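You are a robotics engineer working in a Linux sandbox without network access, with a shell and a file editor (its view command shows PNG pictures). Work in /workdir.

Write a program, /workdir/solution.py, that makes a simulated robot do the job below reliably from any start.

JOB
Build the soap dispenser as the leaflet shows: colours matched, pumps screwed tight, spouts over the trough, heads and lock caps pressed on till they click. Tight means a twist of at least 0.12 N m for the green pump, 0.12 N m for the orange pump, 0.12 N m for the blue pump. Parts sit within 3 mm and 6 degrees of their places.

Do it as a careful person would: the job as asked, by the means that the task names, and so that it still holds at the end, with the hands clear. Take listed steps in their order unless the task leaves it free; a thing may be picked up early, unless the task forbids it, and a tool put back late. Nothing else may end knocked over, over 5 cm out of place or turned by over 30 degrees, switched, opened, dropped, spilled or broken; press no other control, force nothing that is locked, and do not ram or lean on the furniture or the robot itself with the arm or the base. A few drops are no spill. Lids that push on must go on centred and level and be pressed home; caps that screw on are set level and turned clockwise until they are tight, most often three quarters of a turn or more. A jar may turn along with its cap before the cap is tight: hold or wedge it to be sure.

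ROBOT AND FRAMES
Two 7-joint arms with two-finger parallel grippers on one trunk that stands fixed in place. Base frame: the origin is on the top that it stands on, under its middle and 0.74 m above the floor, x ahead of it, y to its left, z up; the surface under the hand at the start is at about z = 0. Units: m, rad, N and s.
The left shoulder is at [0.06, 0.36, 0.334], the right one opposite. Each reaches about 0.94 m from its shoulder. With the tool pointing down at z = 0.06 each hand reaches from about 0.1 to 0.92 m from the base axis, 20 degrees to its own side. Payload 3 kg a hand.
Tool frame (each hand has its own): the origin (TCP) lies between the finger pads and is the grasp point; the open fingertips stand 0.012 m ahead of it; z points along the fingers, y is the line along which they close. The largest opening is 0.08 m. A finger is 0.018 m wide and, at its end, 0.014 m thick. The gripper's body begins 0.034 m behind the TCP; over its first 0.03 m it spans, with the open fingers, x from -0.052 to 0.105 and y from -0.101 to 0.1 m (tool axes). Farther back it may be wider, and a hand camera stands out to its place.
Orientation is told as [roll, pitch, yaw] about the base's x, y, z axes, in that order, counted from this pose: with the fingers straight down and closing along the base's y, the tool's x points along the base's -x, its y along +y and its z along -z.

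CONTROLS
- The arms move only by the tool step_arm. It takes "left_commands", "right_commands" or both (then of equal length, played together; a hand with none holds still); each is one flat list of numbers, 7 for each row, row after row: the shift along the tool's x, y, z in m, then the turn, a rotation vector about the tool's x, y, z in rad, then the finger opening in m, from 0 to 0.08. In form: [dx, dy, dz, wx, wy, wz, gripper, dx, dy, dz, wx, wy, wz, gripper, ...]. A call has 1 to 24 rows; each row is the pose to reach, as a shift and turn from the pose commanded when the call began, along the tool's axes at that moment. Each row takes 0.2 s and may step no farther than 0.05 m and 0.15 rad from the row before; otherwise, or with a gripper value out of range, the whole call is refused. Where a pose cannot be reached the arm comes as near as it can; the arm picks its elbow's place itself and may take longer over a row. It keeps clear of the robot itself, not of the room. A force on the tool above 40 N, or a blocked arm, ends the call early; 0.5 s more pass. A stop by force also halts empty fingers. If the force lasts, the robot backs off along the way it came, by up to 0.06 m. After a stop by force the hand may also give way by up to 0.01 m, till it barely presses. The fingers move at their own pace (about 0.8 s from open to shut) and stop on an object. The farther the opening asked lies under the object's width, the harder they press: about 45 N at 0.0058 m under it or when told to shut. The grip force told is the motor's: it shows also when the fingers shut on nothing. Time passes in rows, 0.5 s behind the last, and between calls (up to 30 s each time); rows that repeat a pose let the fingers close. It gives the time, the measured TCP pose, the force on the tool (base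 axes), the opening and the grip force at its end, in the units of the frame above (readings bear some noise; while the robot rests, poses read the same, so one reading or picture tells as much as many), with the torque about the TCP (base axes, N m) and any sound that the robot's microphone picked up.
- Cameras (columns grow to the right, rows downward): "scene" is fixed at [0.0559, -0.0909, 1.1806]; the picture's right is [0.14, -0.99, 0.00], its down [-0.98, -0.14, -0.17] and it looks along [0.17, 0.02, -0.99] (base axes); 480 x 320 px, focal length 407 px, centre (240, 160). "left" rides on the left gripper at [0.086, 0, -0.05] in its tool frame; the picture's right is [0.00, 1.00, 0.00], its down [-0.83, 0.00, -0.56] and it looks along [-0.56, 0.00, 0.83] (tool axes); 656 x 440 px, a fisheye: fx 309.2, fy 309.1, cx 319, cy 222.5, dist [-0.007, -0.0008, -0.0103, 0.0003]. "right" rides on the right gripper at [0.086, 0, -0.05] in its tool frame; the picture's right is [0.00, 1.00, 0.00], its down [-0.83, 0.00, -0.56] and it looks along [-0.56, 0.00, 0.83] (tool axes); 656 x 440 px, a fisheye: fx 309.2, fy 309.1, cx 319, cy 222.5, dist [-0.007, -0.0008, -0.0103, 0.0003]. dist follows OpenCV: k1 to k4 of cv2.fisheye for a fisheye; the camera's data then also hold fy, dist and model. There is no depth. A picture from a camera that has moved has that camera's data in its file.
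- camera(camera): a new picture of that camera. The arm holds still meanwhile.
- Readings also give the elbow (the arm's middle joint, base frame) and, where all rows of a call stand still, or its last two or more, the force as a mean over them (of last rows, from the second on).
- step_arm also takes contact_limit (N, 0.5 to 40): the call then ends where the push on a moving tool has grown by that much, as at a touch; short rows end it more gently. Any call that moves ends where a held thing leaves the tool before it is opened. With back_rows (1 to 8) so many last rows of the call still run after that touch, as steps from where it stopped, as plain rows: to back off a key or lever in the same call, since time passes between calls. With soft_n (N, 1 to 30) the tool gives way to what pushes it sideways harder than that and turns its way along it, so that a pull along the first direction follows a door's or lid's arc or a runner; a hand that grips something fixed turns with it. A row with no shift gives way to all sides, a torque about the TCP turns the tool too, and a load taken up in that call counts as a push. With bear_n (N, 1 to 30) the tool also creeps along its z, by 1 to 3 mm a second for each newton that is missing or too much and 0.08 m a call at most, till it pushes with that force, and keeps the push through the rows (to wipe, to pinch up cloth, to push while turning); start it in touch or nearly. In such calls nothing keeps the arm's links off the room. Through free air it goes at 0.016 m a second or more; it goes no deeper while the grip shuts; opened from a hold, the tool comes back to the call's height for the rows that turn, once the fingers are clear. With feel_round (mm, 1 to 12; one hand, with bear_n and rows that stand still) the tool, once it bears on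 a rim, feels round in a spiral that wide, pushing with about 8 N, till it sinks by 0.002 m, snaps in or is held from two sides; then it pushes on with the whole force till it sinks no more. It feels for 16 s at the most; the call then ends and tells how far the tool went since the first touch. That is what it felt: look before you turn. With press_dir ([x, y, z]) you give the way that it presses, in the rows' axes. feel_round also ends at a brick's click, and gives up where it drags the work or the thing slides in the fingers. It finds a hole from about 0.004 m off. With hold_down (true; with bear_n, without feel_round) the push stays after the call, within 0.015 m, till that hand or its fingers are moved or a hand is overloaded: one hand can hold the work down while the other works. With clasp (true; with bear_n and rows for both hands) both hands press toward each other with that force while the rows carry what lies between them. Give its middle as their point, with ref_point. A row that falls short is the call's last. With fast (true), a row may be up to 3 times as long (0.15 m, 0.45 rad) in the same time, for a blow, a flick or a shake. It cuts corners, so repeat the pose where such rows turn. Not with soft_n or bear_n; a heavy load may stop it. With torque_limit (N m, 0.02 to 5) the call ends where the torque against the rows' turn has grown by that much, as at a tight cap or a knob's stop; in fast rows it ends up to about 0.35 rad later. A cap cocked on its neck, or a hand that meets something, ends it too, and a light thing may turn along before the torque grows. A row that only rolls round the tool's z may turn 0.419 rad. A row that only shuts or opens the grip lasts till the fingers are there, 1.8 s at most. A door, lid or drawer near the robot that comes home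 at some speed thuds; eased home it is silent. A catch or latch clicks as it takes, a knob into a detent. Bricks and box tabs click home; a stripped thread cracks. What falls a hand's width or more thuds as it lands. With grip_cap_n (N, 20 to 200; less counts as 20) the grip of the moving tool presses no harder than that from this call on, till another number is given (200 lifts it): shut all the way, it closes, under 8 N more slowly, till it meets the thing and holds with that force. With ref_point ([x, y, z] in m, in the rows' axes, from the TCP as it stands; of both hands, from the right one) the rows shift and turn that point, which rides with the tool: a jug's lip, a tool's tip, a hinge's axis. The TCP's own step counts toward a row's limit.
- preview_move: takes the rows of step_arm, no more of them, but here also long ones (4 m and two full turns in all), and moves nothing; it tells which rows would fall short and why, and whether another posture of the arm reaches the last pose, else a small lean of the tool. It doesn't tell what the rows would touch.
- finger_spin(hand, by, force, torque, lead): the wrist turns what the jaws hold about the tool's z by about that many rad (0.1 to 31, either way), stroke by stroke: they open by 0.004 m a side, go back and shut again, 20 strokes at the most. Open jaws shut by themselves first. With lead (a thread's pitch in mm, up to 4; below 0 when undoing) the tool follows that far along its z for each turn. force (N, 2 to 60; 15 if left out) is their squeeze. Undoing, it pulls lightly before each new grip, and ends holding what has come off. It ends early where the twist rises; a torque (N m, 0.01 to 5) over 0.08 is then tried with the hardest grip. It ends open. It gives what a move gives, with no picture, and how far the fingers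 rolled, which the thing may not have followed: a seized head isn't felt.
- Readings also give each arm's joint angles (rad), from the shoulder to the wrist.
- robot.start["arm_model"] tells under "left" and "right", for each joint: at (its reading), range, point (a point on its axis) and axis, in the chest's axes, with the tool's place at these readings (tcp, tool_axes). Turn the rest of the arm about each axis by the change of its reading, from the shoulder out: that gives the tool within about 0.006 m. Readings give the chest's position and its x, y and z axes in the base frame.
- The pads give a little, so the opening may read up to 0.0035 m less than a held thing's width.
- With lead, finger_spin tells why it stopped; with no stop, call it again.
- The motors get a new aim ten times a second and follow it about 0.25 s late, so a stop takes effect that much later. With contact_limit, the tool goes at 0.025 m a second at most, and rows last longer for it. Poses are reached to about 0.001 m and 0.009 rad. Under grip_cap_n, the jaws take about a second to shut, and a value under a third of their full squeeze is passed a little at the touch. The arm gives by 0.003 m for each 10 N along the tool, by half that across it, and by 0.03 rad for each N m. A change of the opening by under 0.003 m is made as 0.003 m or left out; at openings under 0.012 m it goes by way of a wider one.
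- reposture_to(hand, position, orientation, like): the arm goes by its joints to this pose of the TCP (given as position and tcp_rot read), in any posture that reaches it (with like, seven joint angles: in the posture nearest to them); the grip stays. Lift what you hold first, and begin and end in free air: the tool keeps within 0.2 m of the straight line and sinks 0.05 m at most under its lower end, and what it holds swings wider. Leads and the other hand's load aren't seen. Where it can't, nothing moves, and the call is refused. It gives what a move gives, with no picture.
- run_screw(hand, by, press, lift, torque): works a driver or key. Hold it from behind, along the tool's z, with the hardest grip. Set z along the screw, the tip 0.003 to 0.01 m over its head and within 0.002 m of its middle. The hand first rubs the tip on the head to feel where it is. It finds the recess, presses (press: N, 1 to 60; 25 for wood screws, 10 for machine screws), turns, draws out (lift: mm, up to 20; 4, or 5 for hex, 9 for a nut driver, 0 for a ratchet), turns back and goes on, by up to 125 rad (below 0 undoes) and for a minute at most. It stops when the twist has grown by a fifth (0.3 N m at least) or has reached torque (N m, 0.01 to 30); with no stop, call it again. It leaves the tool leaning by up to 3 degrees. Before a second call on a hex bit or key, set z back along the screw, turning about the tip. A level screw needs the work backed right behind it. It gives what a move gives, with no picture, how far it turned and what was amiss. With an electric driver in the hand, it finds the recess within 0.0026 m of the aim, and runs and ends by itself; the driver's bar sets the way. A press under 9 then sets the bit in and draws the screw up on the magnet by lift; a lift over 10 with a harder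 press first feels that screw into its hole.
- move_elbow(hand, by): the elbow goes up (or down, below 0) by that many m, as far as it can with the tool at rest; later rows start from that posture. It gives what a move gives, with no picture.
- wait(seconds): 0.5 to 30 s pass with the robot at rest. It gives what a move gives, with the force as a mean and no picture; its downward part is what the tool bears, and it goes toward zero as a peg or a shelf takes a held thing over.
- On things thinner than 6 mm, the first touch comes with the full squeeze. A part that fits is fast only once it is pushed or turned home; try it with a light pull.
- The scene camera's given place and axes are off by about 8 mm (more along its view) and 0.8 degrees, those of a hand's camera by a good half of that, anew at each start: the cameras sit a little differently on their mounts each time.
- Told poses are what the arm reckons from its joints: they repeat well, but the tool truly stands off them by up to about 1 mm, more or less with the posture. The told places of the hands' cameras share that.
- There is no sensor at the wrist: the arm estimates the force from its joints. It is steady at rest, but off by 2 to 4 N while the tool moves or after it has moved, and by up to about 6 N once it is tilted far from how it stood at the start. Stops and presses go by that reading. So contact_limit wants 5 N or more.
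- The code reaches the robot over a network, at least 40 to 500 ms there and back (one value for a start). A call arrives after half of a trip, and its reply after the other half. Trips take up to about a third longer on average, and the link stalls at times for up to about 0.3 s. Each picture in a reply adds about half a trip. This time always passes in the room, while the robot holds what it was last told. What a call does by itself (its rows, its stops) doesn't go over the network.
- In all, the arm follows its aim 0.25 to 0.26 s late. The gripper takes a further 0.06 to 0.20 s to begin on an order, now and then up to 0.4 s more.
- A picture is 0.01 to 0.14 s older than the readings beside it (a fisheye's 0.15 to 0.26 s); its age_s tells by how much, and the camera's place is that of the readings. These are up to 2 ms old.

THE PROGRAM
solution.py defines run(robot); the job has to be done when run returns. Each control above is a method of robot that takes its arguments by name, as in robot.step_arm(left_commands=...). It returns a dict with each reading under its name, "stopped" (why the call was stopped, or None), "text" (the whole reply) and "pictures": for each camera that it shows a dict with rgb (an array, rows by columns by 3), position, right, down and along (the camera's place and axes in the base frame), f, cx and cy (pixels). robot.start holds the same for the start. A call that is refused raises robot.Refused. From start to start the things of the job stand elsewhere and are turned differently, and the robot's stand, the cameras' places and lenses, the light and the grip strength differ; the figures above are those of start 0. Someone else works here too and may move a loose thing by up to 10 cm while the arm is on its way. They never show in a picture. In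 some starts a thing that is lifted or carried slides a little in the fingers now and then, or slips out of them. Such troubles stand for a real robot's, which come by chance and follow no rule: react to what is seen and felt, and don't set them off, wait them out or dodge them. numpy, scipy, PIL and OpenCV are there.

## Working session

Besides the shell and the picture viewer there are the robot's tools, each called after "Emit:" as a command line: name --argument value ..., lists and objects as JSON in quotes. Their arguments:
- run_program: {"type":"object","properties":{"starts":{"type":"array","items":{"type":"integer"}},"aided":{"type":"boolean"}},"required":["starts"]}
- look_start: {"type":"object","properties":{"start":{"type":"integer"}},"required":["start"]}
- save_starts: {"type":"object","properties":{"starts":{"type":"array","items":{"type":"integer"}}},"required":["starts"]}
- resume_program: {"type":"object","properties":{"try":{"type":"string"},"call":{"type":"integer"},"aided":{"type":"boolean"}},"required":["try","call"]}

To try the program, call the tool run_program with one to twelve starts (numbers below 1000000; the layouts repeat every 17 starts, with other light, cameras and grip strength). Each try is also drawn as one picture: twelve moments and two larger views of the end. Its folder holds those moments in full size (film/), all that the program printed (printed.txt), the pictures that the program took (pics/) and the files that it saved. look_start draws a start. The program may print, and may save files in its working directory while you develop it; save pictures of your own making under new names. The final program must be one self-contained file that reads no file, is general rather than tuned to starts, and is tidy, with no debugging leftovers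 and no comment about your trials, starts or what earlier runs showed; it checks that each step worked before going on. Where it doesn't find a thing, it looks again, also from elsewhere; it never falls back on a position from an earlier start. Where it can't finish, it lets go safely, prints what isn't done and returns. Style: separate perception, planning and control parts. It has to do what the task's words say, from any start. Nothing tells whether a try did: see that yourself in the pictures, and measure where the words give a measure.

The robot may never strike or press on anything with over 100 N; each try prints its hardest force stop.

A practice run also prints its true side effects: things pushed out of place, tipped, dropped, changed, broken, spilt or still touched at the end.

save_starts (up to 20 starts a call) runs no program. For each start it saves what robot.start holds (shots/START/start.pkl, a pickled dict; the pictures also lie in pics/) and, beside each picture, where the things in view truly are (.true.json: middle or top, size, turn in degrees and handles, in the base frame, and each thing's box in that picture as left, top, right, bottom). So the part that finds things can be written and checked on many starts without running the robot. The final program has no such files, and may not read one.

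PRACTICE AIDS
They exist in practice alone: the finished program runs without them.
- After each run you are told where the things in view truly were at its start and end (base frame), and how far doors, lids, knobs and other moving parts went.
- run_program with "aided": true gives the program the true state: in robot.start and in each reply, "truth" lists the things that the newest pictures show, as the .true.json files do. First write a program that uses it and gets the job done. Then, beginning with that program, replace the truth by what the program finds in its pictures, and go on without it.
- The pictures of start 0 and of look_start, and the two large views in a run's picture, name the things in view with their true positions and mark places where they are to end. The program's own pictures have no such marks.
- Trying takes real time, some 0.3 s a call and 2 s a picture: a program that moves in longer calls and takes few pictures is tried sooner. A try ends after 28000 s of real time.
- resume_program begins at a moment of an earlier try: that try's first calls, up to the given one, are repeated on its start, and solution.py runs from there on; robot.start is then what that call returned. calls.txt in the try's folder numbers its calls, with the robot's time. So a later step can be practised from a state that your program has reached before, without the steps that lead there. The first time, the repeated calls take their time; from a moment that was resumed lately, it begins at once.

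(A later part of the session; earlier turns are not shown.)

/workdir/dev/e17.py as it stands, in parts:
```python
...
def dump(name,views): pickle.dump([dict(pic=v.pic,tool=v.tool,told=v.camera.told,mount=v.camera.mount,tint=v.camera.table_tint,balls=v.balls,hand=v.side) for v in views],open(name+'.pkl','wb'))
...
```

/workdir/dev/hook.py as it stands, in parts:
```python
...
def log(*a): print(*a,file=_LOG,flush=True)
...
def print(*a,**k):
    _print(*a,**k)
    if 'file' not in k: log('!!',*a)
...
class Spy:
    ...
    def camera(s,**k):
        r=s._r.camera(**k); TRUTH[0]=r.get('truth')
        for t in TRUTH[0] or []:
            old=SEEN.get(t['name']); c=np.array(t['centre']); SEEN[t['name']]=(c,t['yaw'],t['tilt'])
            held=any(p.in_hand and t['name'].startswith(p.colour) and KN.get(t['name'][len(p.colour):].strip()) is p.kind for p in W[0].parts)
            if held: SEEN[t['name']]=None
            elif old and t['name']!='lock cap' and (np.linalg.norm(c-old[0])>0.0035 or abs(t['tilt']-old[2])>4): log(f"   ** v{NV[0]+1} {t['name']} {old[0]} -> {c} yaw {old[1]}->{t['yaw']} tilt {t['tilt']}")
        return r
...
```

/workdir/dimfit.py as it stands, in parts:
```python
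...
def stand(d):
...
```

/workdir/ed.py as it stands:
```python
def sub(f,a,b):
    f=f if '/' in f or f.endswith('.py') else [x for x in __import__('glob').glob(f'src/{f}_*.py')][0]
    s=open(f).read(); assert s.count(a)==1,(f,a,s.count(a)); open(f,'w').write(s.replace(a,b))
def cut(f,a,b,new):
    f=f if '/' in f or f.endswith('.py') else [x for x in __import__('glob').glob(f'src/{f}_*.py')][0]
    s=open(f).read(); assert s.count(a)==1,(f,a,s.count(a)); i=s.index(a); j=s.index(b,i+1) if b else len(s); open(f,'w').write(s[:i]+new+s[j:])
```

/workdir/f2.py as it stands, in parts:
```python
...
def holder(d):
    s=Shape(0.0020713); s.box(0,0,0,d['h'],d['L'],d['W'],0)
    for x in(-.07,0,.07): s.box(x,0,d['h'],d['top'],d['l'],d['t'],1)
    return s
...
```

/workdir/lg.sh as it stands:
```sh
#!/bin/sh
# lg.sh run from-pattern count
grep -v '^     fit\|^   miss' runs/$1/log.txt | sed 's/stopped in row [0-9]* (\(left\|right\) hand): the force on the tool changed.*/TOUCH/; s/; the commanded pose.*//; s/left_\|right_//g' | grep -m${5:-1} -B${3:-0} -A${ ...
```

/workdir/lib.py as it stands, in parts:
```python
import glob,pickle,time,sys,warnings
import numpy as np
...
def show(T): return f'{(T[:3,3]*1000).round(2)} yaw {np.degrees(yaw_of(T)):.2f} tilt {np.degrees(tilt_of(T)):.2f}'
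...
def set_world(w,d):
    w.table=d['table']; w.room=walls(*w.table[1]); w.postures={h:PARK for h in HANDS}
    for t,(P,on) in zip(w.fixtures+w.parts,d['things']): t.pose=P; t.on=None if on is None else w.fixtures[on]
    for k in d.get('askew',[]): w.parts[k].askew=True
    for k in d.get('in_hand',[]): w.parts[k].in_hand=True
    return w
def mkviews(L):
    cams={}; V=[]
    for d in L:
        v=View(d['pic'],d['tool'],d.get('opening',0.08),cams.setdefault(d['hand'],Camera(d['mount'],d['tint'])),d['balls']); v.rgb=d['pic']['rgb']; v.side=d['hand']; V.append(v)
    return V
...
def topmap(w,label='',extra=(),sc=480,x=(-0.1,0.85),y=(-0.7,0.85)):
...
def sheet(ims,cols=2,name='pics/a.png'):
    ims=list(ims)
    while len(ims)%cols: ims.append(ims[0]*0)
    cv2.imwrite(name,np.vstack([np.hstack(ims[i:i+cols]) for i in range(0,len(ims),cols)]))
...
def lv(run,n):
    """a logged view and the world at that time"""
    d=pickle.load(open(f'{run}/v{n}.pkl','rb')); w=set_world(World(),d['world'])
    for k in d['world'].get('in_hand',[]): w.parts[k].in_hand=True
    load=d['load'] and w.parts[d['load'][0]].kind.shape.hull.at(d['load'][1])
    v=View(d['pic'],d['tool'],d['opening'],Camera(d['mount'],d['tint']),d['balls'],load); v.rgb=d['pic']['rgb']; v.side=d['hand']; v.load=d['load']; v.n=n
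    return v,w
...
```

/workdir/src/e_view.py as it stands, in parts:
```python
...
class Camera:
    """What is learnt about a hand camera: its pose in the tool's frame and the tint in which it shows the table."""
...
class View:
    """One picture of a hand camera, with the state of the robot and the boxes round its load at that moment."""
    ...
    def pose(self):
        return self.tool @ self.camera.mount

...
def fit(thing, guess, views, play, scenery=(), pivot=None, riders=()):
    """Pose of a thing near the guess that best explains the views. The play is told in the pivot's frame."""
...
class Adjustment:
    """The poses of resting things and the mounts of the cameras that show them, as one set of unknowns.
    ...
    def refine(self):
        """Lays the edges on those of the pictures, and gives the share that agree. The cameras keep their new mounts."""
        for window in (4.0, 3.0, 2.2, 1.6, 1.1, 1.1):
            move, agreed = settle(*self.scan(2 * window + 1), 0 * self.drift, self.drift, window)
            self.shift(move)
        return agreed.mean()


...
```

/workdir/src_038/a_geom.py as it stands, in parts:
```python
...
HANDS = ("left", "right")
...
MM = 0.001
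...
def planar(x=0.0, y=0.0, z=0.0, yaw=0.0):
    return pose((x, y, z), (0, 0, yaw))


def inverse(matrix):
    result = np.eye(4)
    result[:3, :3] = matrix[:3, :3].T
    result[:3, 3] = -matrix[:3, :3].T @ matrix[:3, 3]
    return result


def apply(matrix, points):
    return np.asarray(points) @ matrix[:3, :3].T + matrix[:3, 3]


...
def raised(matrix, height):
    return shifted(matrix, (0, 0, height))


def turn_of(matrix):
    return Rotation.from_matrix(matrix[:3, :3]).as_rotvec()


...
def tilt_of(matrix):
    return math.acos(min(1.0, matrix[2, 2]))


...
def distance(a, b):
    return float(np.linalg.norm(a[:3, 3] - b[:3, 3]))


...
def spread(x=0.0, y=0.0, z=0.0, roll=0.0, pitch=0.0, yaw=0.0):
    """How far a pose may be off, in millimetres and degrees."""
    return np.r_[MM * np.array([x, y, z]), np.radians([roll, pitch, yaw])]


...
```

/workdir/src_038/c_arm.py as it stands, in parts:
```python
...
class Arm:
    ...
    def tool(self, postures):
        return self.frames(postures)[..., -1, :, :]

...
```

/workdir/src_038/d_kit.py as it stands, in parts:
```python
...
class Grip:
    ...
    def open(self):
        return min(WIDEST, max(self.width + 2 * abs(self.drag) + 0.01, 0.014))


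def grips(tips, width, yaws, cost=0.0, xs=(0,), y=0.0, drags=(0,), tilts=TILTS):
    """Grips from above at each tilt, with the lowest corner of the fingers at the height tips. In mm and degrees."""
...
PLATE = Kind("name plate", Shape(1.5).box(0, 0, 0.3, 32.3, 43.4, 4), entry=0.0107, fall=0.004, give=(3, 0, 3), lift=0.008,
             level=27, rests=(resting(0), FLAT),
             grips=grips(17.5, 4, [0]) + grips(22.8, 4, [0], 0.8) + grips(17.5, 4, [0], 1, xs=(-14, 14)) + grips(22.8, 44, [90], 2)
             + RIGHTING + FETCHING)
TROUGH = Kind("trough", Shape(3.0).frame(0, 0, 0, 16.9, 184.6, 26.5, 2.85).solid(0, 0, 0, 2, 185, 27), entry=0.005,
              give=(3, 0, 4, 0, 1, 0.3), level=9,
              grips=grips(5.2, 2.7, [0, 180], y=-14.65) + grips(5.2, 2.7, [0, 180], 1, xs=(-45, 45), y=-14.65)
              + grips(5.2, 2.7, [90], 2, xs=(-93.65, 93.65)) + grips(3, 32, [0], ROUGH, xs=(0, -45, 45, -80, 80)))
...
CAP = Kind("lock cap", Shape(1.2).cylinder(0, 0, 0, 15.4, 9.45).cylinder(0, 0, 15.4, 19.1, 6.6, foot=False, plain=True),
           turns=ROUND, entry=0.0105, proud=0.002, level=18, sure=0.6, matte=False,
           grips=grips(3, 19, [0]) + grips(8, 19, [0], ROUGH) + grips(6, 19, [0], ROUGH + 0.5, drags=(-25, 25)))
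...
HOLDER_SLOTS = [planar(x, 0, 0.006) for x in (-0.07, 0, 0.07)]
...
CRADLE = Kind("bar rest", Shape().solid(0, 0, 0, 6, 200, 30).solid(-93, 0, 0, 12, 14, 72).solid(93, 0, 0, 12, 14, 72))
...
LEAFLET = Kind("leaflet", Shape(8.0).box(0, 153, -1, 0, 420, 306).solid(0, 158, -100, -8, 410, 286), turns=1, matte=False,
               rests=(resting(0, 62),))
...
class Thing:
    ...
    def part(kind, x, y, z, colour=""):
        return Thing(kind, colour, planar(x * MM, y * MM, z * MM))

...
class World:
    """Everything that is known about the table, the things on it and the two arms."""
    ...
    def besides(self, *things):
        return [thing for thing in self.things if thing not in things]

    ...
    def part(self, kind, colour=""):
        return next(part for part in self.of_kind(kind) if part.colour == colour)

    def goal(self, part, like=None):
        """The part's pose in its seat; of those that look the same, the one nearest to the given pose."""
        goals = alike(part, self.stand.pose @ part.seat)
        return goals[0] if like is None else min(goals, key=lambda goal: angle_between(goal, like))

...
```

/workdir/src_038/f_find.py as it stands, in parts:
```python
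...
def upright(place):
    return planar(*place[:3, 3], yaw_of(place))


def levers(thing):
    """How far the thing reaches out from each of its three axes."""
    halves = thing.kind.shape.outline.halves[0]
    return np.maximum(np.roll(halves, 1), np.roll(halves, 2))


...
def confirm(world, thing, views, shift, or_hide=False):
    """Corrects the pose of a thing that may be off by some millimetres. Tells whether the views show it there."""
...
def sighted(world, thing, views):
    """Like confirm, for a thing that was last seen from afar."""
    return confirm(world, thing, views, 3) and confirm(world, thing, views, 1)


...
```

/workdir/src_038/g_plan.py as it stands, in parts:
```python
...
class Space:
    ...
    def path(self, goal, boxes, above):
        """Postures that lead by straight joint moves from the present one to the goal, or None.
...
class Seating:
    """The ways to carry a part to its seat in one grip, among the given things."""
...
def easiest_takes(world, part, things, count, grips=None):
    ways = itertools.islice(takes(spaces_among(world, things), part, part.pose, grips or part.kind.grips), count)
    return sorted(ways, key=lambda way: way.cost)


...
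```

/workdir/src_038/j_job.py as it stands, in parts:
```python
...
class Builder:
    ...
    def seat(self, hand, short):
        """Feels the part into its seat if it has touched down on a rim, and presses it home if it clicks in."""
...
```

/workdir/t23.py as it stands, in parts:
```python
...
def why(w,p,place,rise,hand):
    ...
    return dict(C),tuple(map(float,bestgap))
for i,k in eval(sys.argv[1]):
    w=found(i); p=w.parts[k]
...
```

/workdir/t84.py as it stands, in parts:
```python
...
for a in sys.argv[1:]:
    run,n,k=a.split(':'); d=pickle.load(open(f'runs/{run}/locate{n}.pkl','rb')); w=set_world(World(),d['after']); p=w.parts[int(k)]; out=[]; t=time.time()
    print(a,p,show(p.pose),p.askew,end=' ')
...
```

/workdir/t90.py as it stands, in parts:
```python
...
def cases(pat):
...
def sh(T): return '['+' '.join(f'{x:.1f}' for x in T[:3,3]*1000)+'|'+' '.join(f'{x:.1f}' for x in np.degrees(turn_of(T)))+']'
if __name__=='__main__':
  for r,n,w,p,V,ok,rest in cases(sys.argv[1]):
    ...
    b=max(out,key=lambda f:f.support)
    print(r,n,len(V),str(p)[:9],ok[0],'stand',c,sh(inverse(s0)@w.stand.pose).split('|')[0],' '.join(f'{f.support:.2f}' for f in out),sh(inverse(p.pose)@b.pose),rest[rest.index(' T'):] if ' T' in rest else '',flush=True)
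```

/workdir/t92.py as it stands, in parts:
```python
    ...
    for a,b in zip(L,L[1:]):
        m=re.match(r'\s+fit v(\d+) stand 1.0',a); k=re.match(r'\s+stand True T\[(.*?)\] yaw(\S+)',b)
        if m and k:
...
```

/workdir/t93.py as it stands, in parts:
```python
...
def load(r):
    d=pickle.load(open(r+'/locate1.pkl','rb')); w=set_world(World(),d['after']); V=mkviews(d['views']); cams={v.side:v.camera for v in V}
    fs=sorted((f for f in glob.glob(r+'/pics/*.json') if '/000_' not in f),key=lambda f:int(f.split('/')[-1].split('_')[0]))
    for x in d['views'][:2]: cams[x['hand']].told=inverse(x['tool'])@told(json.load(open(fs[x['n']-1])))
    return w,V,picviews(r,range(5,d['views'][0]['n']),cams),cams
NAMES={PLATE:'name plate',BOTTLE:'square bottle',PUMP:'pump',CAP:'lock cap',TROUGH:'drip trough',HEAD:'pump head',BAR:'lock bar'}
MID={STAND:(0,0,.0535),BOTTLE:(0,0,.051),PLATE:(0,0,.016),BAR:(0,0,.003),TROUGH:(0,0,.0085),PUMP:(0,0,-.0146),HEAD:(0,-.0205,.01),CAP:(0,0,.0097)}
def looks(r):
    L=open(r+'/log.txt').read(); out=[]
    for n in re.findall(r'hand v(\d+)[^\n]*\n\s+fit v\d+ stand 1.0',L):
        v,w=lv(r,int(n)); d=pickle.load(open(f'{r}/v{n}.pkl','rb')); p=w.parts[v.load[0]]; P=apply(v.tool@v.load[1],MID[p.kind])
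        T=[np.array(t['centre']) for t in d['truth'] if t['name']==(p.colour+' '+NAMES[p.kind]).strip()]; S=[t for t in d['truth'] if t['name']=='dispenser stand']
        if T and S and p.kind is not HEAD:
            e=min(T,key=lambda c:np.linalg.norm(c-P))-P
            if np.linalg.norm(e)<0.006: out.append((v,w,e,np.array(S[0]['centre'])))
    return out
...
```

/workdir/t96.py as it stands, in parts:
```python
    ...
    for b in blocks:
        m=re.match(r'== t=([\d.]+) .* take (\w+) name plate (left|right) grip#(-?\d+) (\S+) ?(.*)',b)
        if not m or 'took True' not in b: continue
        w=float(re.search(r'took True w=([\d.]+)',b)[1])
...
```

```bash
cd /workdir; cat > t97.py <<'E'
# cache of mounts from the present calibration
from lib import *
for run in sys.argv[1:]:
    d=pickle.load(open(f'{run}/locate1.pkl','rb')); w=set_world(World(),d['after']); V=mkviews(d['views'])
    for _ in range(2):
        marks=[t for t in w.things if t.kind not in (LEAFLET,CRADLE,PLATE,CAP)]
        A=Adjustment(marks,V,w.besides(*marks)); r=A.refine()
        for t,m in zip(marks,A.things): t.pose=m.pose
    pickle.dump({v.side:v.camera.mount for v in V},open(f'{run}/mounts.pkl','wb')); print(run,round(r,2),flush=True)
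E
python t97.py runs/038_start6[3-8] & python t97.py runs/038_start69 runs/038_start7[0-4]; wait
python - <<'E'
from ed import *
sub('lib.py',"    v=View(d['pic'],d['tool'],d['opening'],Camera(d['mount'],d['tint']),d['balls'],load);","    if os.path.exists(f'{run}/mounts.pkl'): d['mount']=pickle.load(open(f'{run}/mounts.pkl','rb'))[d['hand']]\n    v=View(d['pic'],d['tool'],d['opening'],Camera(d['mount'],d['tint']),d['balls'],load); v.truth=d.get('truth');")
sub('lib.py','import glob,','import os,glob,')
E
cat > t98.py <<'E'
from t90 import *
def aligned(w,view,part):
    riders=[p for p in w.seated if p is not part]
    f=fit(w.stand,w.stand.pose,[view],spread(1.5,1.5,1,0.3,0.3,0.6),w.besides(w.stand,*riders),riders=riders)
    v=copy.copy(view); v.tool=w.stand.pose@inverse(f.pose)@view.tool; return v,f.support
def rel(V,p):
    for v in V[::-1]:
        T={t['name']:t for t in v.truth}; n=(str(p) if p.kind is not TROUGH else 'drip trough').replace(' bottle',' square bottle')
        if n in T and 'dispenser stand' in T:
            s=T['dispenser stand']; S=planar(*s['centre'][:2],0,np.radians(s['yaw'])); e=apply(inverse(S),T[n]['centre'])-p.seat[:3,3]
            return f"T {e[0]*1000:.1f} {e[1]*1000:.1f} {e[2]*1000:.0f} tilt{T[n]['tilt']}"
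    return ''
if __name__=='__main__':
  for r,n,w,p,V,ok,rest in cases(sys.argv[1]):
    if p.kind.name not in sys.argv[2].split(','): continue
    p0=p.pose; p.on=None; c=confirm(w,w.stand,V,1.5); p.on=w.stand; p.pose=w.goal(p)
    A=[aligned(w,v,p) for v in V]; V2=[v for v,_ in A]; out=[]
    for z in (0,2.5,5):
        t=np.degrees((0.5+z/2)*MM/levers(p))
        out.append(fit(p,raised(p.pose,z*MM),V2,spread(0.7,0.7,0.5,t[0],t[1],0.3),w.besides(p)))
    b=max(out,key=lambda f:f.support)
    print(r,n,str(p)[:6],ok[0],' '.join(f'{s:.2f}' for _,s in A),'|',' '.join(f'{f.support:.2f}' for f in out),sh(inverse(p.pose)@out[0].pose),sh(inverse(p.pose)@b.pose) if b is not out[0] else '',rel(V,p),flush=True)
E
python t98.py '038_*' 'trough,lock bar' > o1.txt 2>&1 & python t98.py '038_*' 'name plate' > o2.txt 2>&1; wait; cat o1.txt o2.txt
```

```text
runs/038_start69 0.74
runs/038_start63 0.75
runs/038_start64 0.81
runs/038_start70 0.81
runs/038_start65 0.78
runs/038_start71 0.76
runs/038_start66 0.79
runs/038_start72 0.73
runs/038_start67 0.8
runs/038_start73 0.78
runs/038_start68 0.81
runs/038_start74 0.82
63 85 trough T 0.63 0.73 0.65 | 0.81 0.81 0.78 [0.7 0.1 -0.4|0.5 -0.0 0.2] [0.6 0.2 -0.2|1.0 0.0 0.1] T 0.8 0.4 9 tilt0
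63 142 lock b T 0.67 0.46 0.68 | 0.93 0.94 0.79 [0.4 -0.1 -0.9|0.0 -0.1 -0.1] [0.4 -0.2 -0.8|-0.2 -0.1 -0.1] T 1.3 -0.8 3 tilt0
64 112 trough T 0.71 0.95 0.90 | 0.95 0.91 0.77 [0.0 0.9 -0.3|0.1 0.1 0.1]  T 0.7 0.6 9 tilt0
64 140 lock b T 0.73 0.72 0.67 | 0.92 0.91 0.69 [0.6 0.3 -0.8|-0.4 -0.0 0.0]  T 0.9 0.2 3 tilt0
65 85 trough T 0.61 0.81 0.72 | 0.82 0.81 0.78 [0.7 -0.1 -0.3|1.4 -0.0 0.1]  T 0.9 -0.4 9 tilt0
66 83 trough F 0.75 0.60 0.76 | 0.83 0.81 0.67 [0.7 -0.6 -0.2|0.5 0.1 -0.1]  T 0.2 -1.1 9 tilt0
66 108 trough F 0.66 0.64 0.68 | 0.68 0.73 0.76 [2.2 -0.1 1.4|0.6 -0.9 0.2] [2.4 -0.2 2.1|0.8 -1.2 0.0] T 2.0 0.3 11 tilt1
66 178 trough T 0.63 0.63 0.81 | 0.90 0.89 0.85 [0.6 -0.3 -0.4|1.5 -0.1 -0.1]  T 1.2 -0.9 9 tilt0
66 206 lock b T 0.65 0.49 0.68 | 0.94 0.93 0.82 [0.5 -0.4 -0.8|-0.2 0.1 -0.1]  T 1.1 -1.1 3 tilt0
67 69 trough F 0.79 0.91 0.89 | 0.86 0.95 0.83 [-3.0 0.7 1.3|-0.6 0.4 0.1] [-2.6 0.5 2.2|-1.4 1.3 0.1] T -1.9 1.3 11 tilt1
67 94 trough T 0.67 0.79 0.73 | 0.89 0.87 0.85 [1.0 -0.2 -0.4|2.0 0.0 0.2]  T 0.6 -0.4 9 tilt0
67 123 lock b T 0.61 0.70 0.41 | 0.86 0.89 0.57 [-0.4 -0.1 -1.3|0.4 0.1 0.3] [-0.4 -0.1 -1.1|0.1 0.0 0.3] T -1.3 -0.8 2 tilt0
68 67 trough F 0.66 0.64 0.80 | 0.92 0.90 0.87 [-0.7 -0.7 -0.5|-0.2 -0.1 -0.1]  T -0.8 -0.9 9 tilt0
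68 108 lock b T 0.62 0.59 0.74 | 0.88 0.87 0.55 [0.8 -0.4 -0.9|-0.1 0.1 0.1]  T 1.3 -0.4 3 tilt0
70 67 trough T 0.86 0.83 0.94 | 0.89 0.88 0.81 [-0.5 0.5 -0.2|2.2 0.1 0.1]  T -1.2 0.3 9 tilt0
70 90 lock b T 0.74 0.77 0.70 | 0.87 0.87 0.62 [0.1 0.1 -0.7|0.0 0.1 0.5]  T -0.8 0.3 3 tilt0
71 146 trough F 0.74 0.85 0.72 | 0.87 0.83 0.78 [0.2 -0.4 0.2|1.2 0.0 0.1]  T -0.0 -1.5 9 tilt0
71 170 trough F 0.63 0.90 0.86 | 0.92 0.93 0.91 [-0.6 -0.3 -0.3|1.7 0.1 0.0] [-0.6 -0.2 -0.1|1.9 0.1 0.0] T -1.1 -0.5 9 tilt0
71 211 lock b T 0.73 0.54 0.74 | 0.91 0.92 0.68 [-0.3 -0.4 -0.7|0.1 0.1 -0.1] [-0.3 -0.4 -0.6|0.0 0.1 -0.1] T -0.4 -0.8 2 tilt0
72 91 trough T 0.55 0.48 0.69 | 0.76 0.78 0.74 [1.0 -0.6 -0.1|-0.9 -0.1 0.5] [1.1 -0.8 0.2|-1.1 -0.1 0.5] T 0.9 -0.4 9 tilt0
72 119 lock b T 0.71 0.62 0.67 | 0.86 0.85 0.66 [-0.3 -0.1 -0.9|0.5 -0.0 -0.2]  T 0.6 -0.7 3 tilt0
73 62 trough F 0.83 0.84 0.89 | 0.94 0.92 0.89 [-0.8 0.2 -0.1|1.3 0.0 0.3]  T -0.6 0.4 9 tilt0
73 148 lock b T 0.59 0.61 0.64 | 0.80 0.76 0.60 [-0.1 0.2 -0.3|-0.3 0.1 0.3]  T 0.2 -0.4 3 tilt0
74 85 trough T 0.81 0.93 0.91 | 0.94 0.92 0.70 [0.9 0.6 -0.2|-0.9 0.1 0.0]  T 0.8 0.5 9 tilt0
74 108 lock b T 0.70 0.56 0.68 | 0.90 0.90 0.59 [-0.2 -0.5 -0.9|-0.4 0.1 0.2] [-0.2 -0.5 -0.8|-0.4 0.1 0.2] T 0.2 0.4 3 tilt0
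63 46 green  T 0.84 0.75 0.77 | 0.57 0.55 0.50 [-0.3 0.6 -0.2|1.0 0.5 -0.1]  T -0.1 0.2 16 tilt0
63 53 orange T 0.83 0.79 0.68 | 0.78 0.76 0.60 [0.6 0.3 -0.2|-0.4 0.7 0.1]  T 1.2 0.4 16 tilt0
63 60 blue n F 0.76 0.70 0.89 | 0.72 0.64 0.62 [-0.3 0.1 -0.9|0.1 -0.2 0.0]  T -0.6 -0.2 16 tilt0
64 46 green  T 0.84 0.96 0.94 | 0.92 0.89 0.88 [-0.5 0.3 -0.4|1.2 -1.0 0.3]  T -0.4 -1.2 16 tilt0
64 53 orange F 0.82 0.95 0.68 | 0.77 0.70 0.64 [-0.7 0.6 -0.4|0.4 -0.3 0.2]  T -0.3 0.5 16 tilt1
64 78 blue n T 0.63 0.93 0.75 | 0.81 0.74 0.57 [0.4 0.4 -0.3|-0.2 0.3 0.1]  T 0.7 0.2 16 tilt1
65 46 green  T 0.63 0.66 0.90 | 0.85 0.83 0.55 [0.3 -0.5 -0.8|4.1 0.3 0.1]  T 0.5 -1.9 16 tilt6
65 53 orange F 0.80 0.72 0.66 | 0.70 0.61 0.57 [0.5 0.5 -0.4|0.4 0.2 0.1]  T 0.5 -0.5 16 tilt0
65 78 blue n T 0.82 0.82 0.60 | 0.90 0.82 0.74 [0.1 -0.1 -0.6|0.6 -0.0 0.1]  T -0.4 -1.1 16 tilt0
66 62 green  T 0.88 0.77 0.71 | 0.64 0.68 0.63 [0.5 -0.3 -0.8|-0.2 -0.2 0.0] [0.7 -0.2 1.4|0.2 -1.6 0.0] T -0.3 -0.3 16 tilt1
66 69 orange T 0.89 0.76 0.79 | 0.78 0.70 0.58 [1.1 -0.1 -0.3|0.8 0.7 0.0]  T -0.1 -0.7 16 tilt1
66 76 blue n T 0.69 0.68 0.91 | 0.73 0.71 0.64 [-0.6 0.3 -0.4|-0.3 -0.1 0.2]  T -0.9 -0.3 16 tilt0
67 48 green  T 0.84 0.95 0.70 | 0.85 0.70 0.61 [-0.4 0.4 -0.5|-0.3 -0.4 0.1]  T -0.4 -0.3 16 tilt0
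67 55 orange T 0.80 0.89 0.70 | 0.82 0.71 0.67 [-0.3 -0.0 -0.2|-0.5 -0.6 -0.0]  T -0.2 0.4 16 tilt0
67 62 blue n T 0.70 0.94 0.67 | 0.79 0.64 0.57 [-0.5 -0.5 -0.4|-0.6 -0.2 0.1]  T -0.9 0.1 16 tilt0
68 46 green  T 0.82 0.80 0.68 | 0.88 0.71 0.61 [-0.8 0.2 -0.7|6.2 0.0 -0.2]  T -1.1 -1.9 16 tilt7
68 53 orange T 0.78 0.78 0.67 | 0.78 0.62 0.54 [0.2 -0.0 -0.5|-1.0 0.2 -0.0]  T 0.3 0.4 16 tilt0
68 60 blue n T 0.73 0.81 0.86 | 0.82 0.70 0.67 [0.2 0.0 -0.1|-1.0 0.3 -0.0]  T -0.1 0.6 16 tilt1
69 52 green  T 0.70 0.89 | 0.74 0.65 0.36 [0.2 -0.6 -0.5|2.1 -0.1 0.0]  T 0.0 -1.5 16 tilt4
69 59 orange F 0.80 0.86 0.67 | 0.35 0.39 0.37 [-1.0 0.3 -0.3|-0.9 -1.0 0.1] [-0.7 0.1 2.8|-0.9 -1.4 0.1] T -2.0 -15.5 8 tilt112
70 46 green  T 0.84 0.81 0.69 | 0.81 0.70 0.61 [-0.6 0.1 -0.5|-0.5 -0.4 -0.1]  T -1.4 0.4 16 tilt0
70 53 orange T 0.80 0.84 0.73 | 0.76 0.76 0.49 [-0.2 0.3 -0.5|0.0 -0.1 -0.1]  T -1.0 0.3 16 tilt0
70 60 blue n T 0.69 0.88 0.66 | 0.86 0.84 0.62 [0.1 -0.0 -0.4|0.2 -0.4 -0.1]  T -0.7 0.3 16 tilt0
71 53 green  T 0.63 0.77 0.87 | 0.62 0.62 0.54 [-0.6 0.6 -0.8|1.3 0.1 0.1]  T 0.4 0.1 16 tilt0
71 60 orange F 0.74 0.87 0.77 | 0.83 0.71 0.61 [0.5 0.1 -0.4|-3.3 0.8 0.1]  T 1.5 0.6 16 tilt4
71 139 blue n T 0.78 0.66 0.82 | 0.69 0.74 0.50 [0.1 -0.3 -0.8|1.0 0.1 0.2] [-0.0 -0.4 0.7|-1.0 0.4 -0.0] T 0.6 -1.0 16 tilt1
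72 41 green  T 0.84 0.76 0.86 | 0.67 0.48 0.48 [-0.8 -0.4 -0.7|-0.3 -0.3 -0.1]  T -0.5 -1.0 16 tilt0
72 48 orange F 0.71 0.78 0.72 | 0.51 0.37 0.42 [-0.2 0.4 -0.5|0.6 -0.1 -0.2]  T 0.5 -0.5 16 tilt0
72 73 orange T 0.73 0.72 0.79 | 0.79 0.75 0.58 [-0.9 0.0 -0.2|-1.1 -0.4 0.3]  T -0.5 -0.5 16 tilt0
72 80 blue n T 0.73 0.68 0.68 | 0.69 0.57 0.51 [0.6 0.3 -0.3|0.2 0.4 -0.2]  T 0.6 -0.0 16 tilt0
73 41 green  T 0.68 0.67 0.95 | 0.84 0.75 0.36 [-0.5 0.3 -0.8|-3.8 -1.1 0.0]  T -0.6 0.7 16 tilt5
73 48 orange T 0.72 0.63 0.89 | 0.89 0.71 0.64 [0.7 -0.2 -0.6|-0.5 0.0 0.1]  T 0.5 0.1 16 tilt0
73 55 blue n T 0.59 0.59 0.60 | 0.80 0.81 0.53 [0.3 0.1 -0.5|-1.2 0.1 0.1] [0.3 -0.4 -0.1|-2.4 0.1 0.0] T -0.1 0.4 16 tilt1
74 41 green  F 0.86 0.94 0.68 | 0.86 0.70 0.62 [-0.9 0.2 -0.4|0.6 -0.5 -0.1]  T -1.4 0.4 16 tilt0
74 71 orange T 0.85 0.94 0.94 | 0.83 0.80 0.77 [-0.4 0.4 -0.1|1.2 -0.5 0.1]  T -1.0 0.3 16 tilt0
74 78 blue n T 0.85 0.92 0.72 | 0.92 0.73 0.70 [-0.4 0.2 -0.4|-0.3 0.5 -0.2]  T -0.7 0.3 16 tilt0
```

```bash
cd /workdir; cat > t99.py <<'E'
# in-hand fits of plates held by their ends
from lib import *
import re
def sh(T): return '['+' '.join(f'{x:.1f}' for x in T[:3,3]*1000)+'|'+' '.join(f'{x:.1f}' for x in np.degrees(turn_of(T)))+']'
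for r in sorted(glob.glob('runs/03[78]_*')):
    if r.endswith(sys.argv[1:] and tuple(sys.argv[1]) or ''):
      L=open(r+'/log.txt').read()
      k=0
      for m in re.finditer(r'hand v(\d+) before',L):
        n=int(m[1]); d=pickle.load(open(f'{r}/v{n}.pkl','rb'))
        if d['load'][0]>2 or d['opening']<0.01: continue
        k+=1
        if r.endswith('60') and k%6: continue
        v,w=lv(r,n); p=w.parts[v.load[0]]; held=v.load[1]
        T=[t for t in v.truth if t['name']==str(p)]
        if not T: continue
        T=T[0]
        pivot = upright(v.tool @ planar(yaw=math.pi / 2)) @ planar(yaw=math.pi / 2); place=v.tool@held
        out=[]
        for play in (spread(0.5,0.4,0.4,0.4,0.6,0.6),spread(3,0.4,3,0.4,0.6,0.6),spread(3,0.4,1.5,0.4,7,0.6)):
            f=fit(p,place,[v],play,w.things,pivot); e=(np.array(T['centre'])-apply(f.pose,(0,0,.016)))@f.pose[:3,:3]*1000
            out.append(f"{f.support:.2f} y{e[1]:5.1f} z{e[2]:5.1f} t{np.degrees(tilt_of(f.pose)):5.1f}")
        print(r[-2:],n,'true',T['tilt'],' | '.join(out),f.count,flush=True)
E
python t99.py 01234 > o1.txt 2>&1 & python t99.py 56789 > o2.txt 2>&1; wait; cat o1.txt o2.txt
```

```text
53 53 true 0 0.67 y  0.0 z -0.3 t  1.1 | 0.61 y -1.1 z  0.4 t  0.6 | 0.88 y  1.8 z -1.5 t  4.0 108
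53 54 true 1 0.67 y -0.4 z -0.0 t  0.3 | 0.72 y  1.7 z -1.2 t  0.3 | 0.89 y  1.9 z -1.6 t  2.0 109
60 97 true 90 0.48 y -0.2 z  0.1 t 90.6 | 0.45 y -1.3 z -1.6 t 90.1 | 0.71 y -2.6 z  1.6 t104.0 83
60 112 true 90 0.63 y -0.1 z  0.3 t 89.9 | 0.70 y -0.2 z  0.3 t 90.0 | 0.71 y  0.1 z  0.3 t 88.9 67
60 146 true 90 0.64 y -1.0 z -0.1 t 90.1 | 0.71 y -1.0 z  0.2 t 90.1 | 0.71 y -1.0 z  0.1 t 90.0 66
60 161 true 90 0.64 y -0.4 z -0.1 t 90.1 | 0.64 y -0.3 z  0.2 t 90.1 | 0.64 y -0.4 z  0.2 t 90.5 65
60 196 true 90 0.64 y -0.5 z -0.9 t 89.9 | 0.71 y -0.5 z -0.6 t 89.8 | 0.71 y -0.5 z -0.6 t 90.0 65
60 211 true 90 0.71 y -0.1 z  0.0 t 89.9 | 0.71 y -0.1 z  0.1 t 89.9 | 0.71 y -0.1 z  0.1 t 89.9 65
60 226 true 90 0.70 y -0.2 z -0.8 t 90.0 | 0.71 y -0.2 z -0.5 t 90.0 | 0.71 y -0.2 z -0.5 t 90.2 65
60 261 true 90 0.63 y -0.7 z  0.2 t 90.1 | 0.63 y -0.7 z  0.1 t 90.1 | 0.64 y -0.4 z  0.2 t 89.1 67
60 276 true 90 0.70 y -0.2 z  0.1 t 90.1 | 0.70 y -0.2 z  0.4 t 90.1 | 0.69 y -0.1 z  0.4 t 89.6 67
60 307 true 0 0.59 y  0.2 z  0.4 t  0.2 | 0.65 y  0.2 z  0.9 t  0.2 | 0.42 y -1.4 z  2.4 t  7.4 93
60 408 true 90 0.94 y  0.3 z  1.4 t 91.8 | 0.93 y  0.3 z  1.4 t 91.6 | 0.94 y  0.4 z  1.6 t 92.3 111
60 463 true 0 0.71 y -0.9 z -0.3 t  0.3 | 0.71 y -0.7 z -0.3 t  0.4 | 0.71 y -0.7 z -0.3 t  0.4 71
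62 171 true 0 0.54 y -0.6 z  0.2 t  1.2 | 0.62 y -2.1 z  1.0 t  0.6 | 0.88 y  0.7 z -0.5 t  4.4 111
62 172 true 1 0.71 y -0.3 z  0.5 t  0.9 | 0.89 y  2.1 z -0.3 t  0.2 | 0.94 y  2.0 z -0.9 t  3.7 111
63 49 true 0 0.83 y -0.7 z  0.4 t  0.5 | 0.83 y -0.7 z  0.4 t  0.5 | 0.83 y -0.6 z  0.2 t  0.7 99
63 50 true 0 0.82 y -0.8 z  0.1 t  0.2 | 0.82 y -0.7 z -0.2 t  0.2 | 0.82 y -0.8 z -0.1 t  0.2 99
64 37 true 0 0.96 y -0.7 z  0.4 t  0.5 | 1.00 y -1.5 z  0.5 t  0.1 | 0.97 y -0.9 z  0.4 t  6.6 101
64 38 true 0 0.96 y -1.1 z -0.2 t  0.1 | 0.94 y -1.6 z -0.1 t  0.2 | 0.77 y -0.7 z -0.3 t  6.7 101
64 74 true 0 0.78 y -0.3 z  0.1 t  0.5 | 0.78 y -0.5 z  0.3 t  0.2 | 0.83 y -0.1 z  0.3 t  2.0 104
64 75 true 0 0.75 y -0.8 z -0.2 t  0.8 | 0.75 y -1.3 z  0.2 t  0.5 | 0.88 y -0.5 z -0.2 t  2.2 104
70 56 true 0 0.60 y -1.6 z  0.6 t  1.3 | 0.64 y -3.0 z  1.3 t  0.7 | 0.87 y -0.0 z -0.6 t  4.5 109
70 57 true 0 0.78 y -0.7 z -0.3 t  0.6 | 0.72 y -2.6 z  0.3 t  0.7 | 0.93 y  0.1 z -1.4 t  3.8 109
71 80 true 9 0.22 y  1.3 z -3.0 t  0.5 | 0.74 y  1.7 z  0.5 t  0.8 | 0.76 y -1.0 z -0.1 t  8.3 93
71 81 true 9 0.73 y  1.8 z  0.4 t  0.9 | 0.79 y  2.2 z  5.9 t  0.8 | 0.70 y  1.6 z  0.2 t  2.2 93
71 122 true 90 0.82 y  1.0 z -1.2 t 91.0 | 0.62 y -0.6 z -3.5 t 90.6 | 0.86 y  0.6 z -1.7 t 91.4 88
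71 123 true 90 0.71 y  0.5 z -0.7 t 90.9 | 0.69 y -0.5 z -2.2 t 90.5 | 0.74 y -2.0 z  0.1 t103.1 84
71 130 true 0 0.59 y -1.6 z  1.2 t  0.1 | 0.35 y -1.3 z  3.9 t  0.0 | 0.68 y -1.3 z  0.5 t  1.4 64
71 131 true 0 0.65 y -1.1 z  1.4 t  0.0 | 0.63 y -1.1 z  1.0 t  0.0 | 0.64 y -1.0 z  1.0 t  0.4 64
73 51 true 1 0.72 y  0.1 z -3.0 t  0.6 | 0.61 y -3.7 z  0.3 t  0.4 | 0.85 y -0.0 z -2.0 t  4.9 114
73 52 true 1 0.77 y  0.0 z -2.3 t  0.3 | 0.57 y -0.2 z -0.8 t  0.5 | 0.95 y  0.3 z -1.7 t  5.2 114
58 72 true 2 0.89 y -1.6 z -1.2 t  2.1 | 0.89 y -1.6 z -1.4 t  2.1 | 0.79 y -1.4 z -0.0 t  2.7 95
58 73 true 0 0.92 y -1.2 z -0.8 t  0.2 | 0.93 y -1.2 z -0.7 t  0.2 | 0.95 y -1.2 z -0.7 t  0.2 95
65 42 true 2 0.55 y  2.1 z -2.2 t  0.2 | 0.54 y -2.0 z -0.2 t  0.3 | 0.80 y -0.1 z -0.4 t  6.8 113
65 43 true 2 0.70 y  1.3 z -2.0 t  0.4 | 0.74 y -0.4 z  0.1 t  0.1 | 0.70 y -0.3 z -0.3 t  3.5 113
66 58 true 1 0.97 y  0.3 z -0.1 t  1.0 | 0.95 y  0.2 z -0.4 t  1.0 | 0.97 y  0.2 z -0.2 t  1.1 95
66 59 true 1 0.95 y -0.2 z  0.2 t  1.2 | 0.92 y -0.2 z -0.1 t  1.1 | 0.95 y -0.2 z  0.1 t  1.3 95
69 49 true 0 0.73 y  0.6 z -0.8 t  0.5 | 0.73 y  0.7 z -0.7 t  0.3 | 0.81 y  0.5 z -0.4 t  2.8 115
69 50 true 0 0.69 y  1.0 z -0.1 t  0.4 | 0.68 y  0.9 z -0.3 t  0.2 | 0.72 y  0.2 z  0.9 t  8.4 117
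69 55 true 16 0.08 y -4.3 z -0.5 t  0.1 | 0.25 y -1.0 z  0.1 t  0.1 | 0.07 y  5.5 z  0.3 t  3.9 100
69 56 true 16 0.30 y -0.3 z -0.0 t  0.7 | 0.35 y -0.1 z  0.2 t  0.1 | 0.19 y  4.4 z  0.2 t  2.2 87
69 99 true 88 0.17 y  1.4 z  2.1 t 89.7 | 0.67 y  0.3 z -0.6 t 89.9 | 0.67 y  0.5 z -0.6 t 88.8 101
69 100 true 88 0.68 y -0.1 z -0.4 t 89.8 | 0.68 y -0.2 z -0.5 t 89.9 | 0.70 y -0.1 z -0.6 t 89.5 102
69 104 true 0 0.72 y -0.3 z -0.4 t  0.3 | 0.72 y -0.7 z -0.4 t  0.2 | 0.92 y -1.1 z -0.3 t  4.8 100
69 105 true 0 0.72 y -0.6 z -0.4 t  0.1 | 0.69 y -1.1 z -0.3 t  0.1 | 0.86 y -1.8 z -0.3 t  5.1 100
```

```bash
cd /workdir; cat > t100.py <<'E'
# lean of plates in the holder
from lib import *
import re
for r in sorted(glob.glob('runs/038_*')):
    if not r.endswith(tuple(sys.argv[1])): continue
    for b in re.split(r'\n(?===)',open(r+'/log.txt').read()):
        m=re.match(r'== t=([\d.]+) .* take (\w+) name plate (left|right) grip#(-?\d+)',b)
        if not m or 'took True' not in b: continue
        ns=sorted({int(x) for x in re.findall(r'fit v(\d+)',b[:b.index('took True')])})
        V=[lv(r,n) for n in ns]; w=V[-1][1]; V=[v for v,_ in V]; p=w.part(PLATE,m[2])
        if p.on is not w.holder: continue
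        T=[t for t in V[-1].truth if t['name']==str(p)]
        p.on=None; sighted(w,w.holder,V[:1])
        slot=min((w.holder.pose@s for s in HOLDER_SLOTS),key=lambda s:distance(s,p.pose)); out=[]
        for lean in np.radians([-16,-9,0,9,16]):
            f=fit(p,slot@pose(turn=(lean,0,0)),V,spread(1.5,0.7,0.5,2,0.3,1.5),w.besides(p)); D=inverse(slot)@f.pose
            out.append(f'{f.support:.2f}/{np.degrees(turn_of(D))[0]:3.0f}/{D[1,3]*1000:4.1f}')
        print(r[-2:],ns,'#'+m[4],'true',T and T[0]['tilt'],'  '.join(out),f.count,flush=True)
E
python t100.py 01234 > o1.txt 2>&1 & python t100.py 56789 > o2.txt 2>&1; wait; cat o1.txt o2.txt
```

```text
63 [40, 41] #0 true 0 0.11/-12/-1.9  0.61/ -4/-1.5  0.88/  1/ 0.5  0.81/  2/ 1.2  0.12/ 12/ 1.9 202
63 [47, 48] #41 true 0 0.00/-16/-0.1  0.86/ -3/-1.3  0.93/ -0/ 0.1  0.79/  3/ 1.4  0.08/ 15/ 0.5 213
63 [54, 55] #3 true 0 0.08/-13/-1.1  0.55/ -2/-1.2  0.67/  0/ 0.2  0.72/  2/ 1.4  0.07/ 13/ 1.6 182
64 [35, 36] #46 true 0 0.87/ -6/-2.5  0.88/ -4/-1.3  0.81/ -2/-0.3  0.78/  1/ 0.8  0.54/ 11/ 1.3 200
64 [47, 48] #2 true 0 0.14/-10/-1.6  0.67/ -1/-0.0  0.74/ -1/-0.8  0.71/  2/ 1.1  0.14/  9/ 1.6 202
64 [72, 73] #36 true 0 0.09/-11/-1.4  0.81/ -3/-1.6  0.80/ -0/-0.5  0.81/  2/ 0.7  0.30/ 20/-0.8 181
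70 [40, 41] #0 true 0 0.13/-11/-1.6  0.63/ -3/-1.3  0.75/  0/-0.0  0.73/  2/ 0.7  0.36/  6/ 1.9 198
70 [47, 48] #0 true 0 0.18/ -9/-1.5  0.85/ -2/-0.9  0.86/  0/ 0.5  0.69/  4/ 1.6  0.08/ 12/ 1.8 202
70 [54, 55] #38 true 0 0.83/ -5/-2.0  0.83/ -3/-1.4  0.88/ -1/-0.5  0.91/  2/ 0.6  0.30/ 22/-1.1 198
71 [47, 48] #0 true 0 0.11/-11/-1.7  0.62/ -3/-0.9  0.82/ -0/ 0.1  0.82/  2/ 1.1  0.05/ 12/ 2.2 202
71 [54, 55] #0 true 0 0.17/ -9/-1.9  0.62/ -1/-0.5  0.55/  1/ 0.4  0.52/  3/ 1.3  0.10/ 12/ 1.5 199
71 [78, 79] #45 true 12 0.56/-13/-1.2  0.55/-11/-0.1  0.52/ -7/ 1.3  0.06/  8/ 0.3  0.00/ 12/ 0.9 128
72 [35, 36] #3 true 0 0.12/-12/-1.4  0.83/ -2/-1.2  0.83/ -0/-0.1  0.57/  4/ 1.1  0.13/  9/ 1.8 173
72 [42, 43] #0 true 0 0.22/ -7/-1.4  0.82/ -1/-0.2  0.90/  1/ 0.6  0.86/  2/ 1.2  0.10/ 12/ 1.6 202
72 [74, 75] #0 true 0 0.05/-12/-1.6  0.72/ -2/-1.1  0.75/ -0/-0.1  0.57/  2/ 1.2  0.06/ 11/ 1.6 201
73 [35, 36] #0 true 0 0.20/-10/-1.7  0.79/ -1/-0.1  0.85/  1/ 0.6  0.86/  1/ 0.9  0.13/ 12/ 2.1 202
73 [42, 43] #4 true 0 0.14/ -8/-1.5  0.75/ -3/-1.6  0.75/  0/ 0.4  0.75/  2/ 1.3  0.09/ 10/ 1.5 199
73 [49, 50] #38 true 0 0.74/ -5/-1.8  0.72/ -4/-1.2  0.75/ -2/-0.3  0.76/  1/ 0.7  0.17/ 22/-1.0 196
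74 [35, 36] #2 true 0 0.13/-11/-1.7  0.70/ -2/-0.5  0.83/ -0/ 0.1  0.82/  1/ 0.8  0.11/ 11/ 2.3 202
74 [65, 66] #1 true 0 0.20/-10/-1.6  0.85/ -4/-1.2  0.91/ -0/ 0.2  0.84/  1/ 0.9  0.15/ 11/ 1.4 202
74 [72, 73] #1 true 0 0.04/-12/-1.6  0.89/ -2/-0.7  0.97/ -0/ 0.2  0.82/  1/ 0.8  0.04/ 13/ 1.5 201
65 [40, 41] #40 true 0 0.82/ -3/-2.2  0.87/ -1/-1.3  0.89/  1/-0.3  0.90/  3/ 0.8  0.28/ 20/-0.7 201
65 [47, 48] #1 true 0 0.11/-11/-1.5  0.73/ -3/-1.3  0.35/ -0/-0.2  0.62/  3/ 1.5  0.25/  9/ 1.9 202
65 [72, 73] #5 true 0 0.00/-16/-0.1  0.92/ -2/-1.4  0.98/  0/-0.0  0.60/  3/ 1.2  0.02/ 15/ 0.3 205
66 [35, 36] #3 true 0 0.12/-11/-1.5  0.58/ -4/-1.3  0.82/  0/-0.0  0.72/  3/ 1.3  0.11/ 13/ 1.1 182
66 [63, 64] #30 true 0 0.06/-16/-0.1  0.44/ -4/-1.2  0.85/  1/-0.2  0.72/  3/ 1.2  0.47/  7/ 1.8 147
66 [70, 71] #1 true 0 0.05/-11/-1.5  0.60/ -2/-1.2  0.84/ -0/ 0.0  0.81/  2/ 1.2  0.03/ 13/ 1.6 202
67 [42, 43] #32 true 0 0.03/-16/-0.2  0.69/ -2/-1.4  0.75/  0/-0.1  0.59/  3/ 1.2  0.02/ 15/ 0.2 159
67 [49, 50] #4 true 0 0.36/ -5/-1.2  0.73/ -4/-1.2  0.85/ -1/ 0.4  0.51/  1/ 0.7  0.09/ 11/ 1.8 200
67 [56, 57] #2 true 0 0.08/-12/-2.0  0.78/ -2/-0.9  0.76/ -1/-0.2  0.65/  1/ 0.9  0.04/ 22/-1.4 198
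68 [40, 41] #18 true 0 0.12/-11/-1.6  0.77/ -2/-0.6  0.85/ -0/-0.1  0.82/  1/ 0.6  0.15/ 11/ 2.2 203
68 [47, 48] #1 true 0 0.12/-13/-1.2  0.70/ -2/-1.0  0.77/ -0/ 0.0  0.64/  3/ 0.8  0.09/ 12/ 1.3 202
68 [54, 55] #3 true 0 0.07/-14/-1.0  0.53/ -2/-1.2  0.63/  0/ 0.2  0.71/  2/ 1.4  0.00/ 14/ 0.7 195
69 [39, 40] #1 true 0 0.08/-12/-1.8  0.76/ -2/-0.9  0.90/ -0/-0.2  0.75/  2/ 1.0  0.11/ 11/ 1.8 200
69 [53, 54] #43 true 17 0.65/-10/-1.3  0.62/ -8/-0.3  0.51/  1/-0.2  0.49/  3/ 1.2  0.00/ 15/ 0.2 151
```

```bash
cd /workdir; cat > t101.py <<'E'
import re,glob,numpy as np
for f in sorted(glob.glob('runs/03[1-8]_*/log.txt')):
    cur=''; out=[]
    for l in open(f):
        if l.startswith('=='): cur=' '.join(l.split()[3:7]) if 'take' in l else l.split()[2]
        m=re.match(r'\s+\*\* v(\d+) (.*?) \[(.*?)\] -> \[(.*?)\] yaw (\S+) tilt (\d+)',l)
        if m:
            a,b=(np.array(m[k].split(),float) for k in (3,4)); d=np.linalg.norm(a-b)
            if d>0.012: out.append(f"v{m[1]} {m[2]} {d*1000:.0f} z{a[2]*1000:.0f}>{b[2]*1000:.0f} t{m[6]} [{cur}]")
    seen=set(); o=[]
    for x in out:
        k=x.split()[0]
        if k not in seen: o.append(x); seen.add(k)
    print(f[5:16],'; '.join(o[:4]))
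E
python t101.py | grep v | cut -c1-330
```

```text
031_start38 v11 dispenser stand 60 z54>54 t0 []
031_start39 v116 dispenser stand 69 z54>54 t0 [take orange name plate]
031_start44 v49 green square bottle 454 z186>30 t90 [take green name plate]
032_start42 v36 green square bottle 273 z58>195 t1 []; v37 green square bottle 210 z195>23 t90 []
033_start47 v91 green name plate 57 z2>2 t90 [take green name plate]; v118 orange name plate 304 z22>26 t0 [take orange name plate]; v159 blue name plate 448 z22>2 t90 [recover]
033_start48 v131 green pump head 61 z10>10 t0 [take green pump head]
037_start51 v6 dispenser stand 88 z54>54 t0 []
037_start53 v128 green pump head 98 z10>10 t0 [take green pump head]
037_start55 v84 lock bar 77 z3>3 t0 [take lock bar left]
037_start58 v52 blue name plate 112 z22>16 t90 [recover]
037_start60 v46 green name plate 233 z22>2 t90 [recover]; v354 blue name plate 434 z2>2 t90 [recover]
037_start62 v175 drip trough 64 z9>9 t0 [take trough right grip#9]
038_start63 v120 lock bar 65 z3>3 t0 [take lock bar left]
038_start65 v98 blue square bottle 86 z51>23 t90 [recover]
038_start70 v122 green pump head 81 z10>10 t0 [take green pump head]
038_start72 v154 orange pump head 61 z10>10 t0 [take orange pump head]
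038_start73 v123 lock bar 66 z3>3 t0 [recover]; v220 blue pump head 199 z10>10 t180 [recover]
```

```bash
cd /workdir; W=200 ./lg.sh 038_start65 'take blue bottle' 0 16; cat > t102.py <<'E'
from lib import *
import collections
exec(open('t23.py').read().split('for i,k in eval')[0])
run,n,k=sys.argv[1].split(':'); d=pickle.load(open(f'runs/{run}/locate{n}.pkl','rb')); w=set_world(World(),d['after']); p=w.parts[int(k)]
print(p,show(p.pose),p.askew,turn_of(p.pose)); 
for h in HANDS: print(h,why(w,p,p.pose,p.kind.lift,h))
ways=easiest_takes(w,p,w.besides(p),12); print([(x.hand,p.kind.grips.index(x.grip),round(x.cost,1)) for x in ways])
S=Seating(w,p,w.besides(p)); print([(h,p.kind.grips.index(g)) for g in S.grips for h in HANDS if S.leave(h,g)])
sheet([topmap(w)],1)
E
python t102.py 038_start65:5:6
```

```text
== t=824.9 cpu=184 take blue bottle left grip#0 0.0+0.1+0.2 
       blue bottle True T[-0.1, -0.2, 0.0] yaw-0.2 tilt0/0
       blue bottle True T[-0.3, -0.1, 0.0] yaw-0.1 tilt0/0
     t=854.5 z=217.0 F=[-0.3  0.2 -1.3] Tz=0.07 w=0.013 thud stopped in row 7 (left hand): the held thing left the tool
!! blue bottle: the blue bottle has slipped out of the fingers
== t=854.5 recover False
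   ** v98 blue square bottle [0.514 0.568 0.051] -> [0.592 0.546 0.023] yaw -119.0->-98.0 tilt 90
   fallen blue bottle [542.1 553.4 22.7|72.5 64.1 62.2] 0.56/843 askew=True T[-0.2, 0.6, -0.5] yaw0.2 tilt90/90
locate 4 18 doubt [] moved ['blue bottle[542.1 553.4 22.7|72.5 64.1 62.2]']
   recovered t=944.9 cpu=205
!! blue bottle: no hand can get at it
== t=944.9 recover True
   fallen blue bottle [542.6 554.0 22.7|73.1 63.0 63.0] 0.65/829 askew=False T[-0.7, 0.3, -1.0] yaw0.5 tilt90/90
locate 5 18 doubt [] moved []
   recovered t=1062.8 cpu=229
!! blue bottle: no hand can get at it
== t=1062.8 recover False
blue bottle [542.6  554.05  22.7 ] yaw 81.53 tilt 90.00 False [1.2755 1.0996 1.0996]
left ({'palm': 179, 'arm': 1, 'armgap': -70}, (0.0063, 8.0, 0.0088, 0.0078))
right ({'palm': 179, 'ik': 1}, (0.0063, 8.0, 0.0088, 0.0078))
[]
[('left', 0), ('right', 0), ('left', 1), ('right', 1), ('left', 2), ('right', 2), ('left', 3), ('right', 3), ('left', 4), ('right', 4), ('left', 5), ('right', 5), ('left', 6), ('right', 6)]
```

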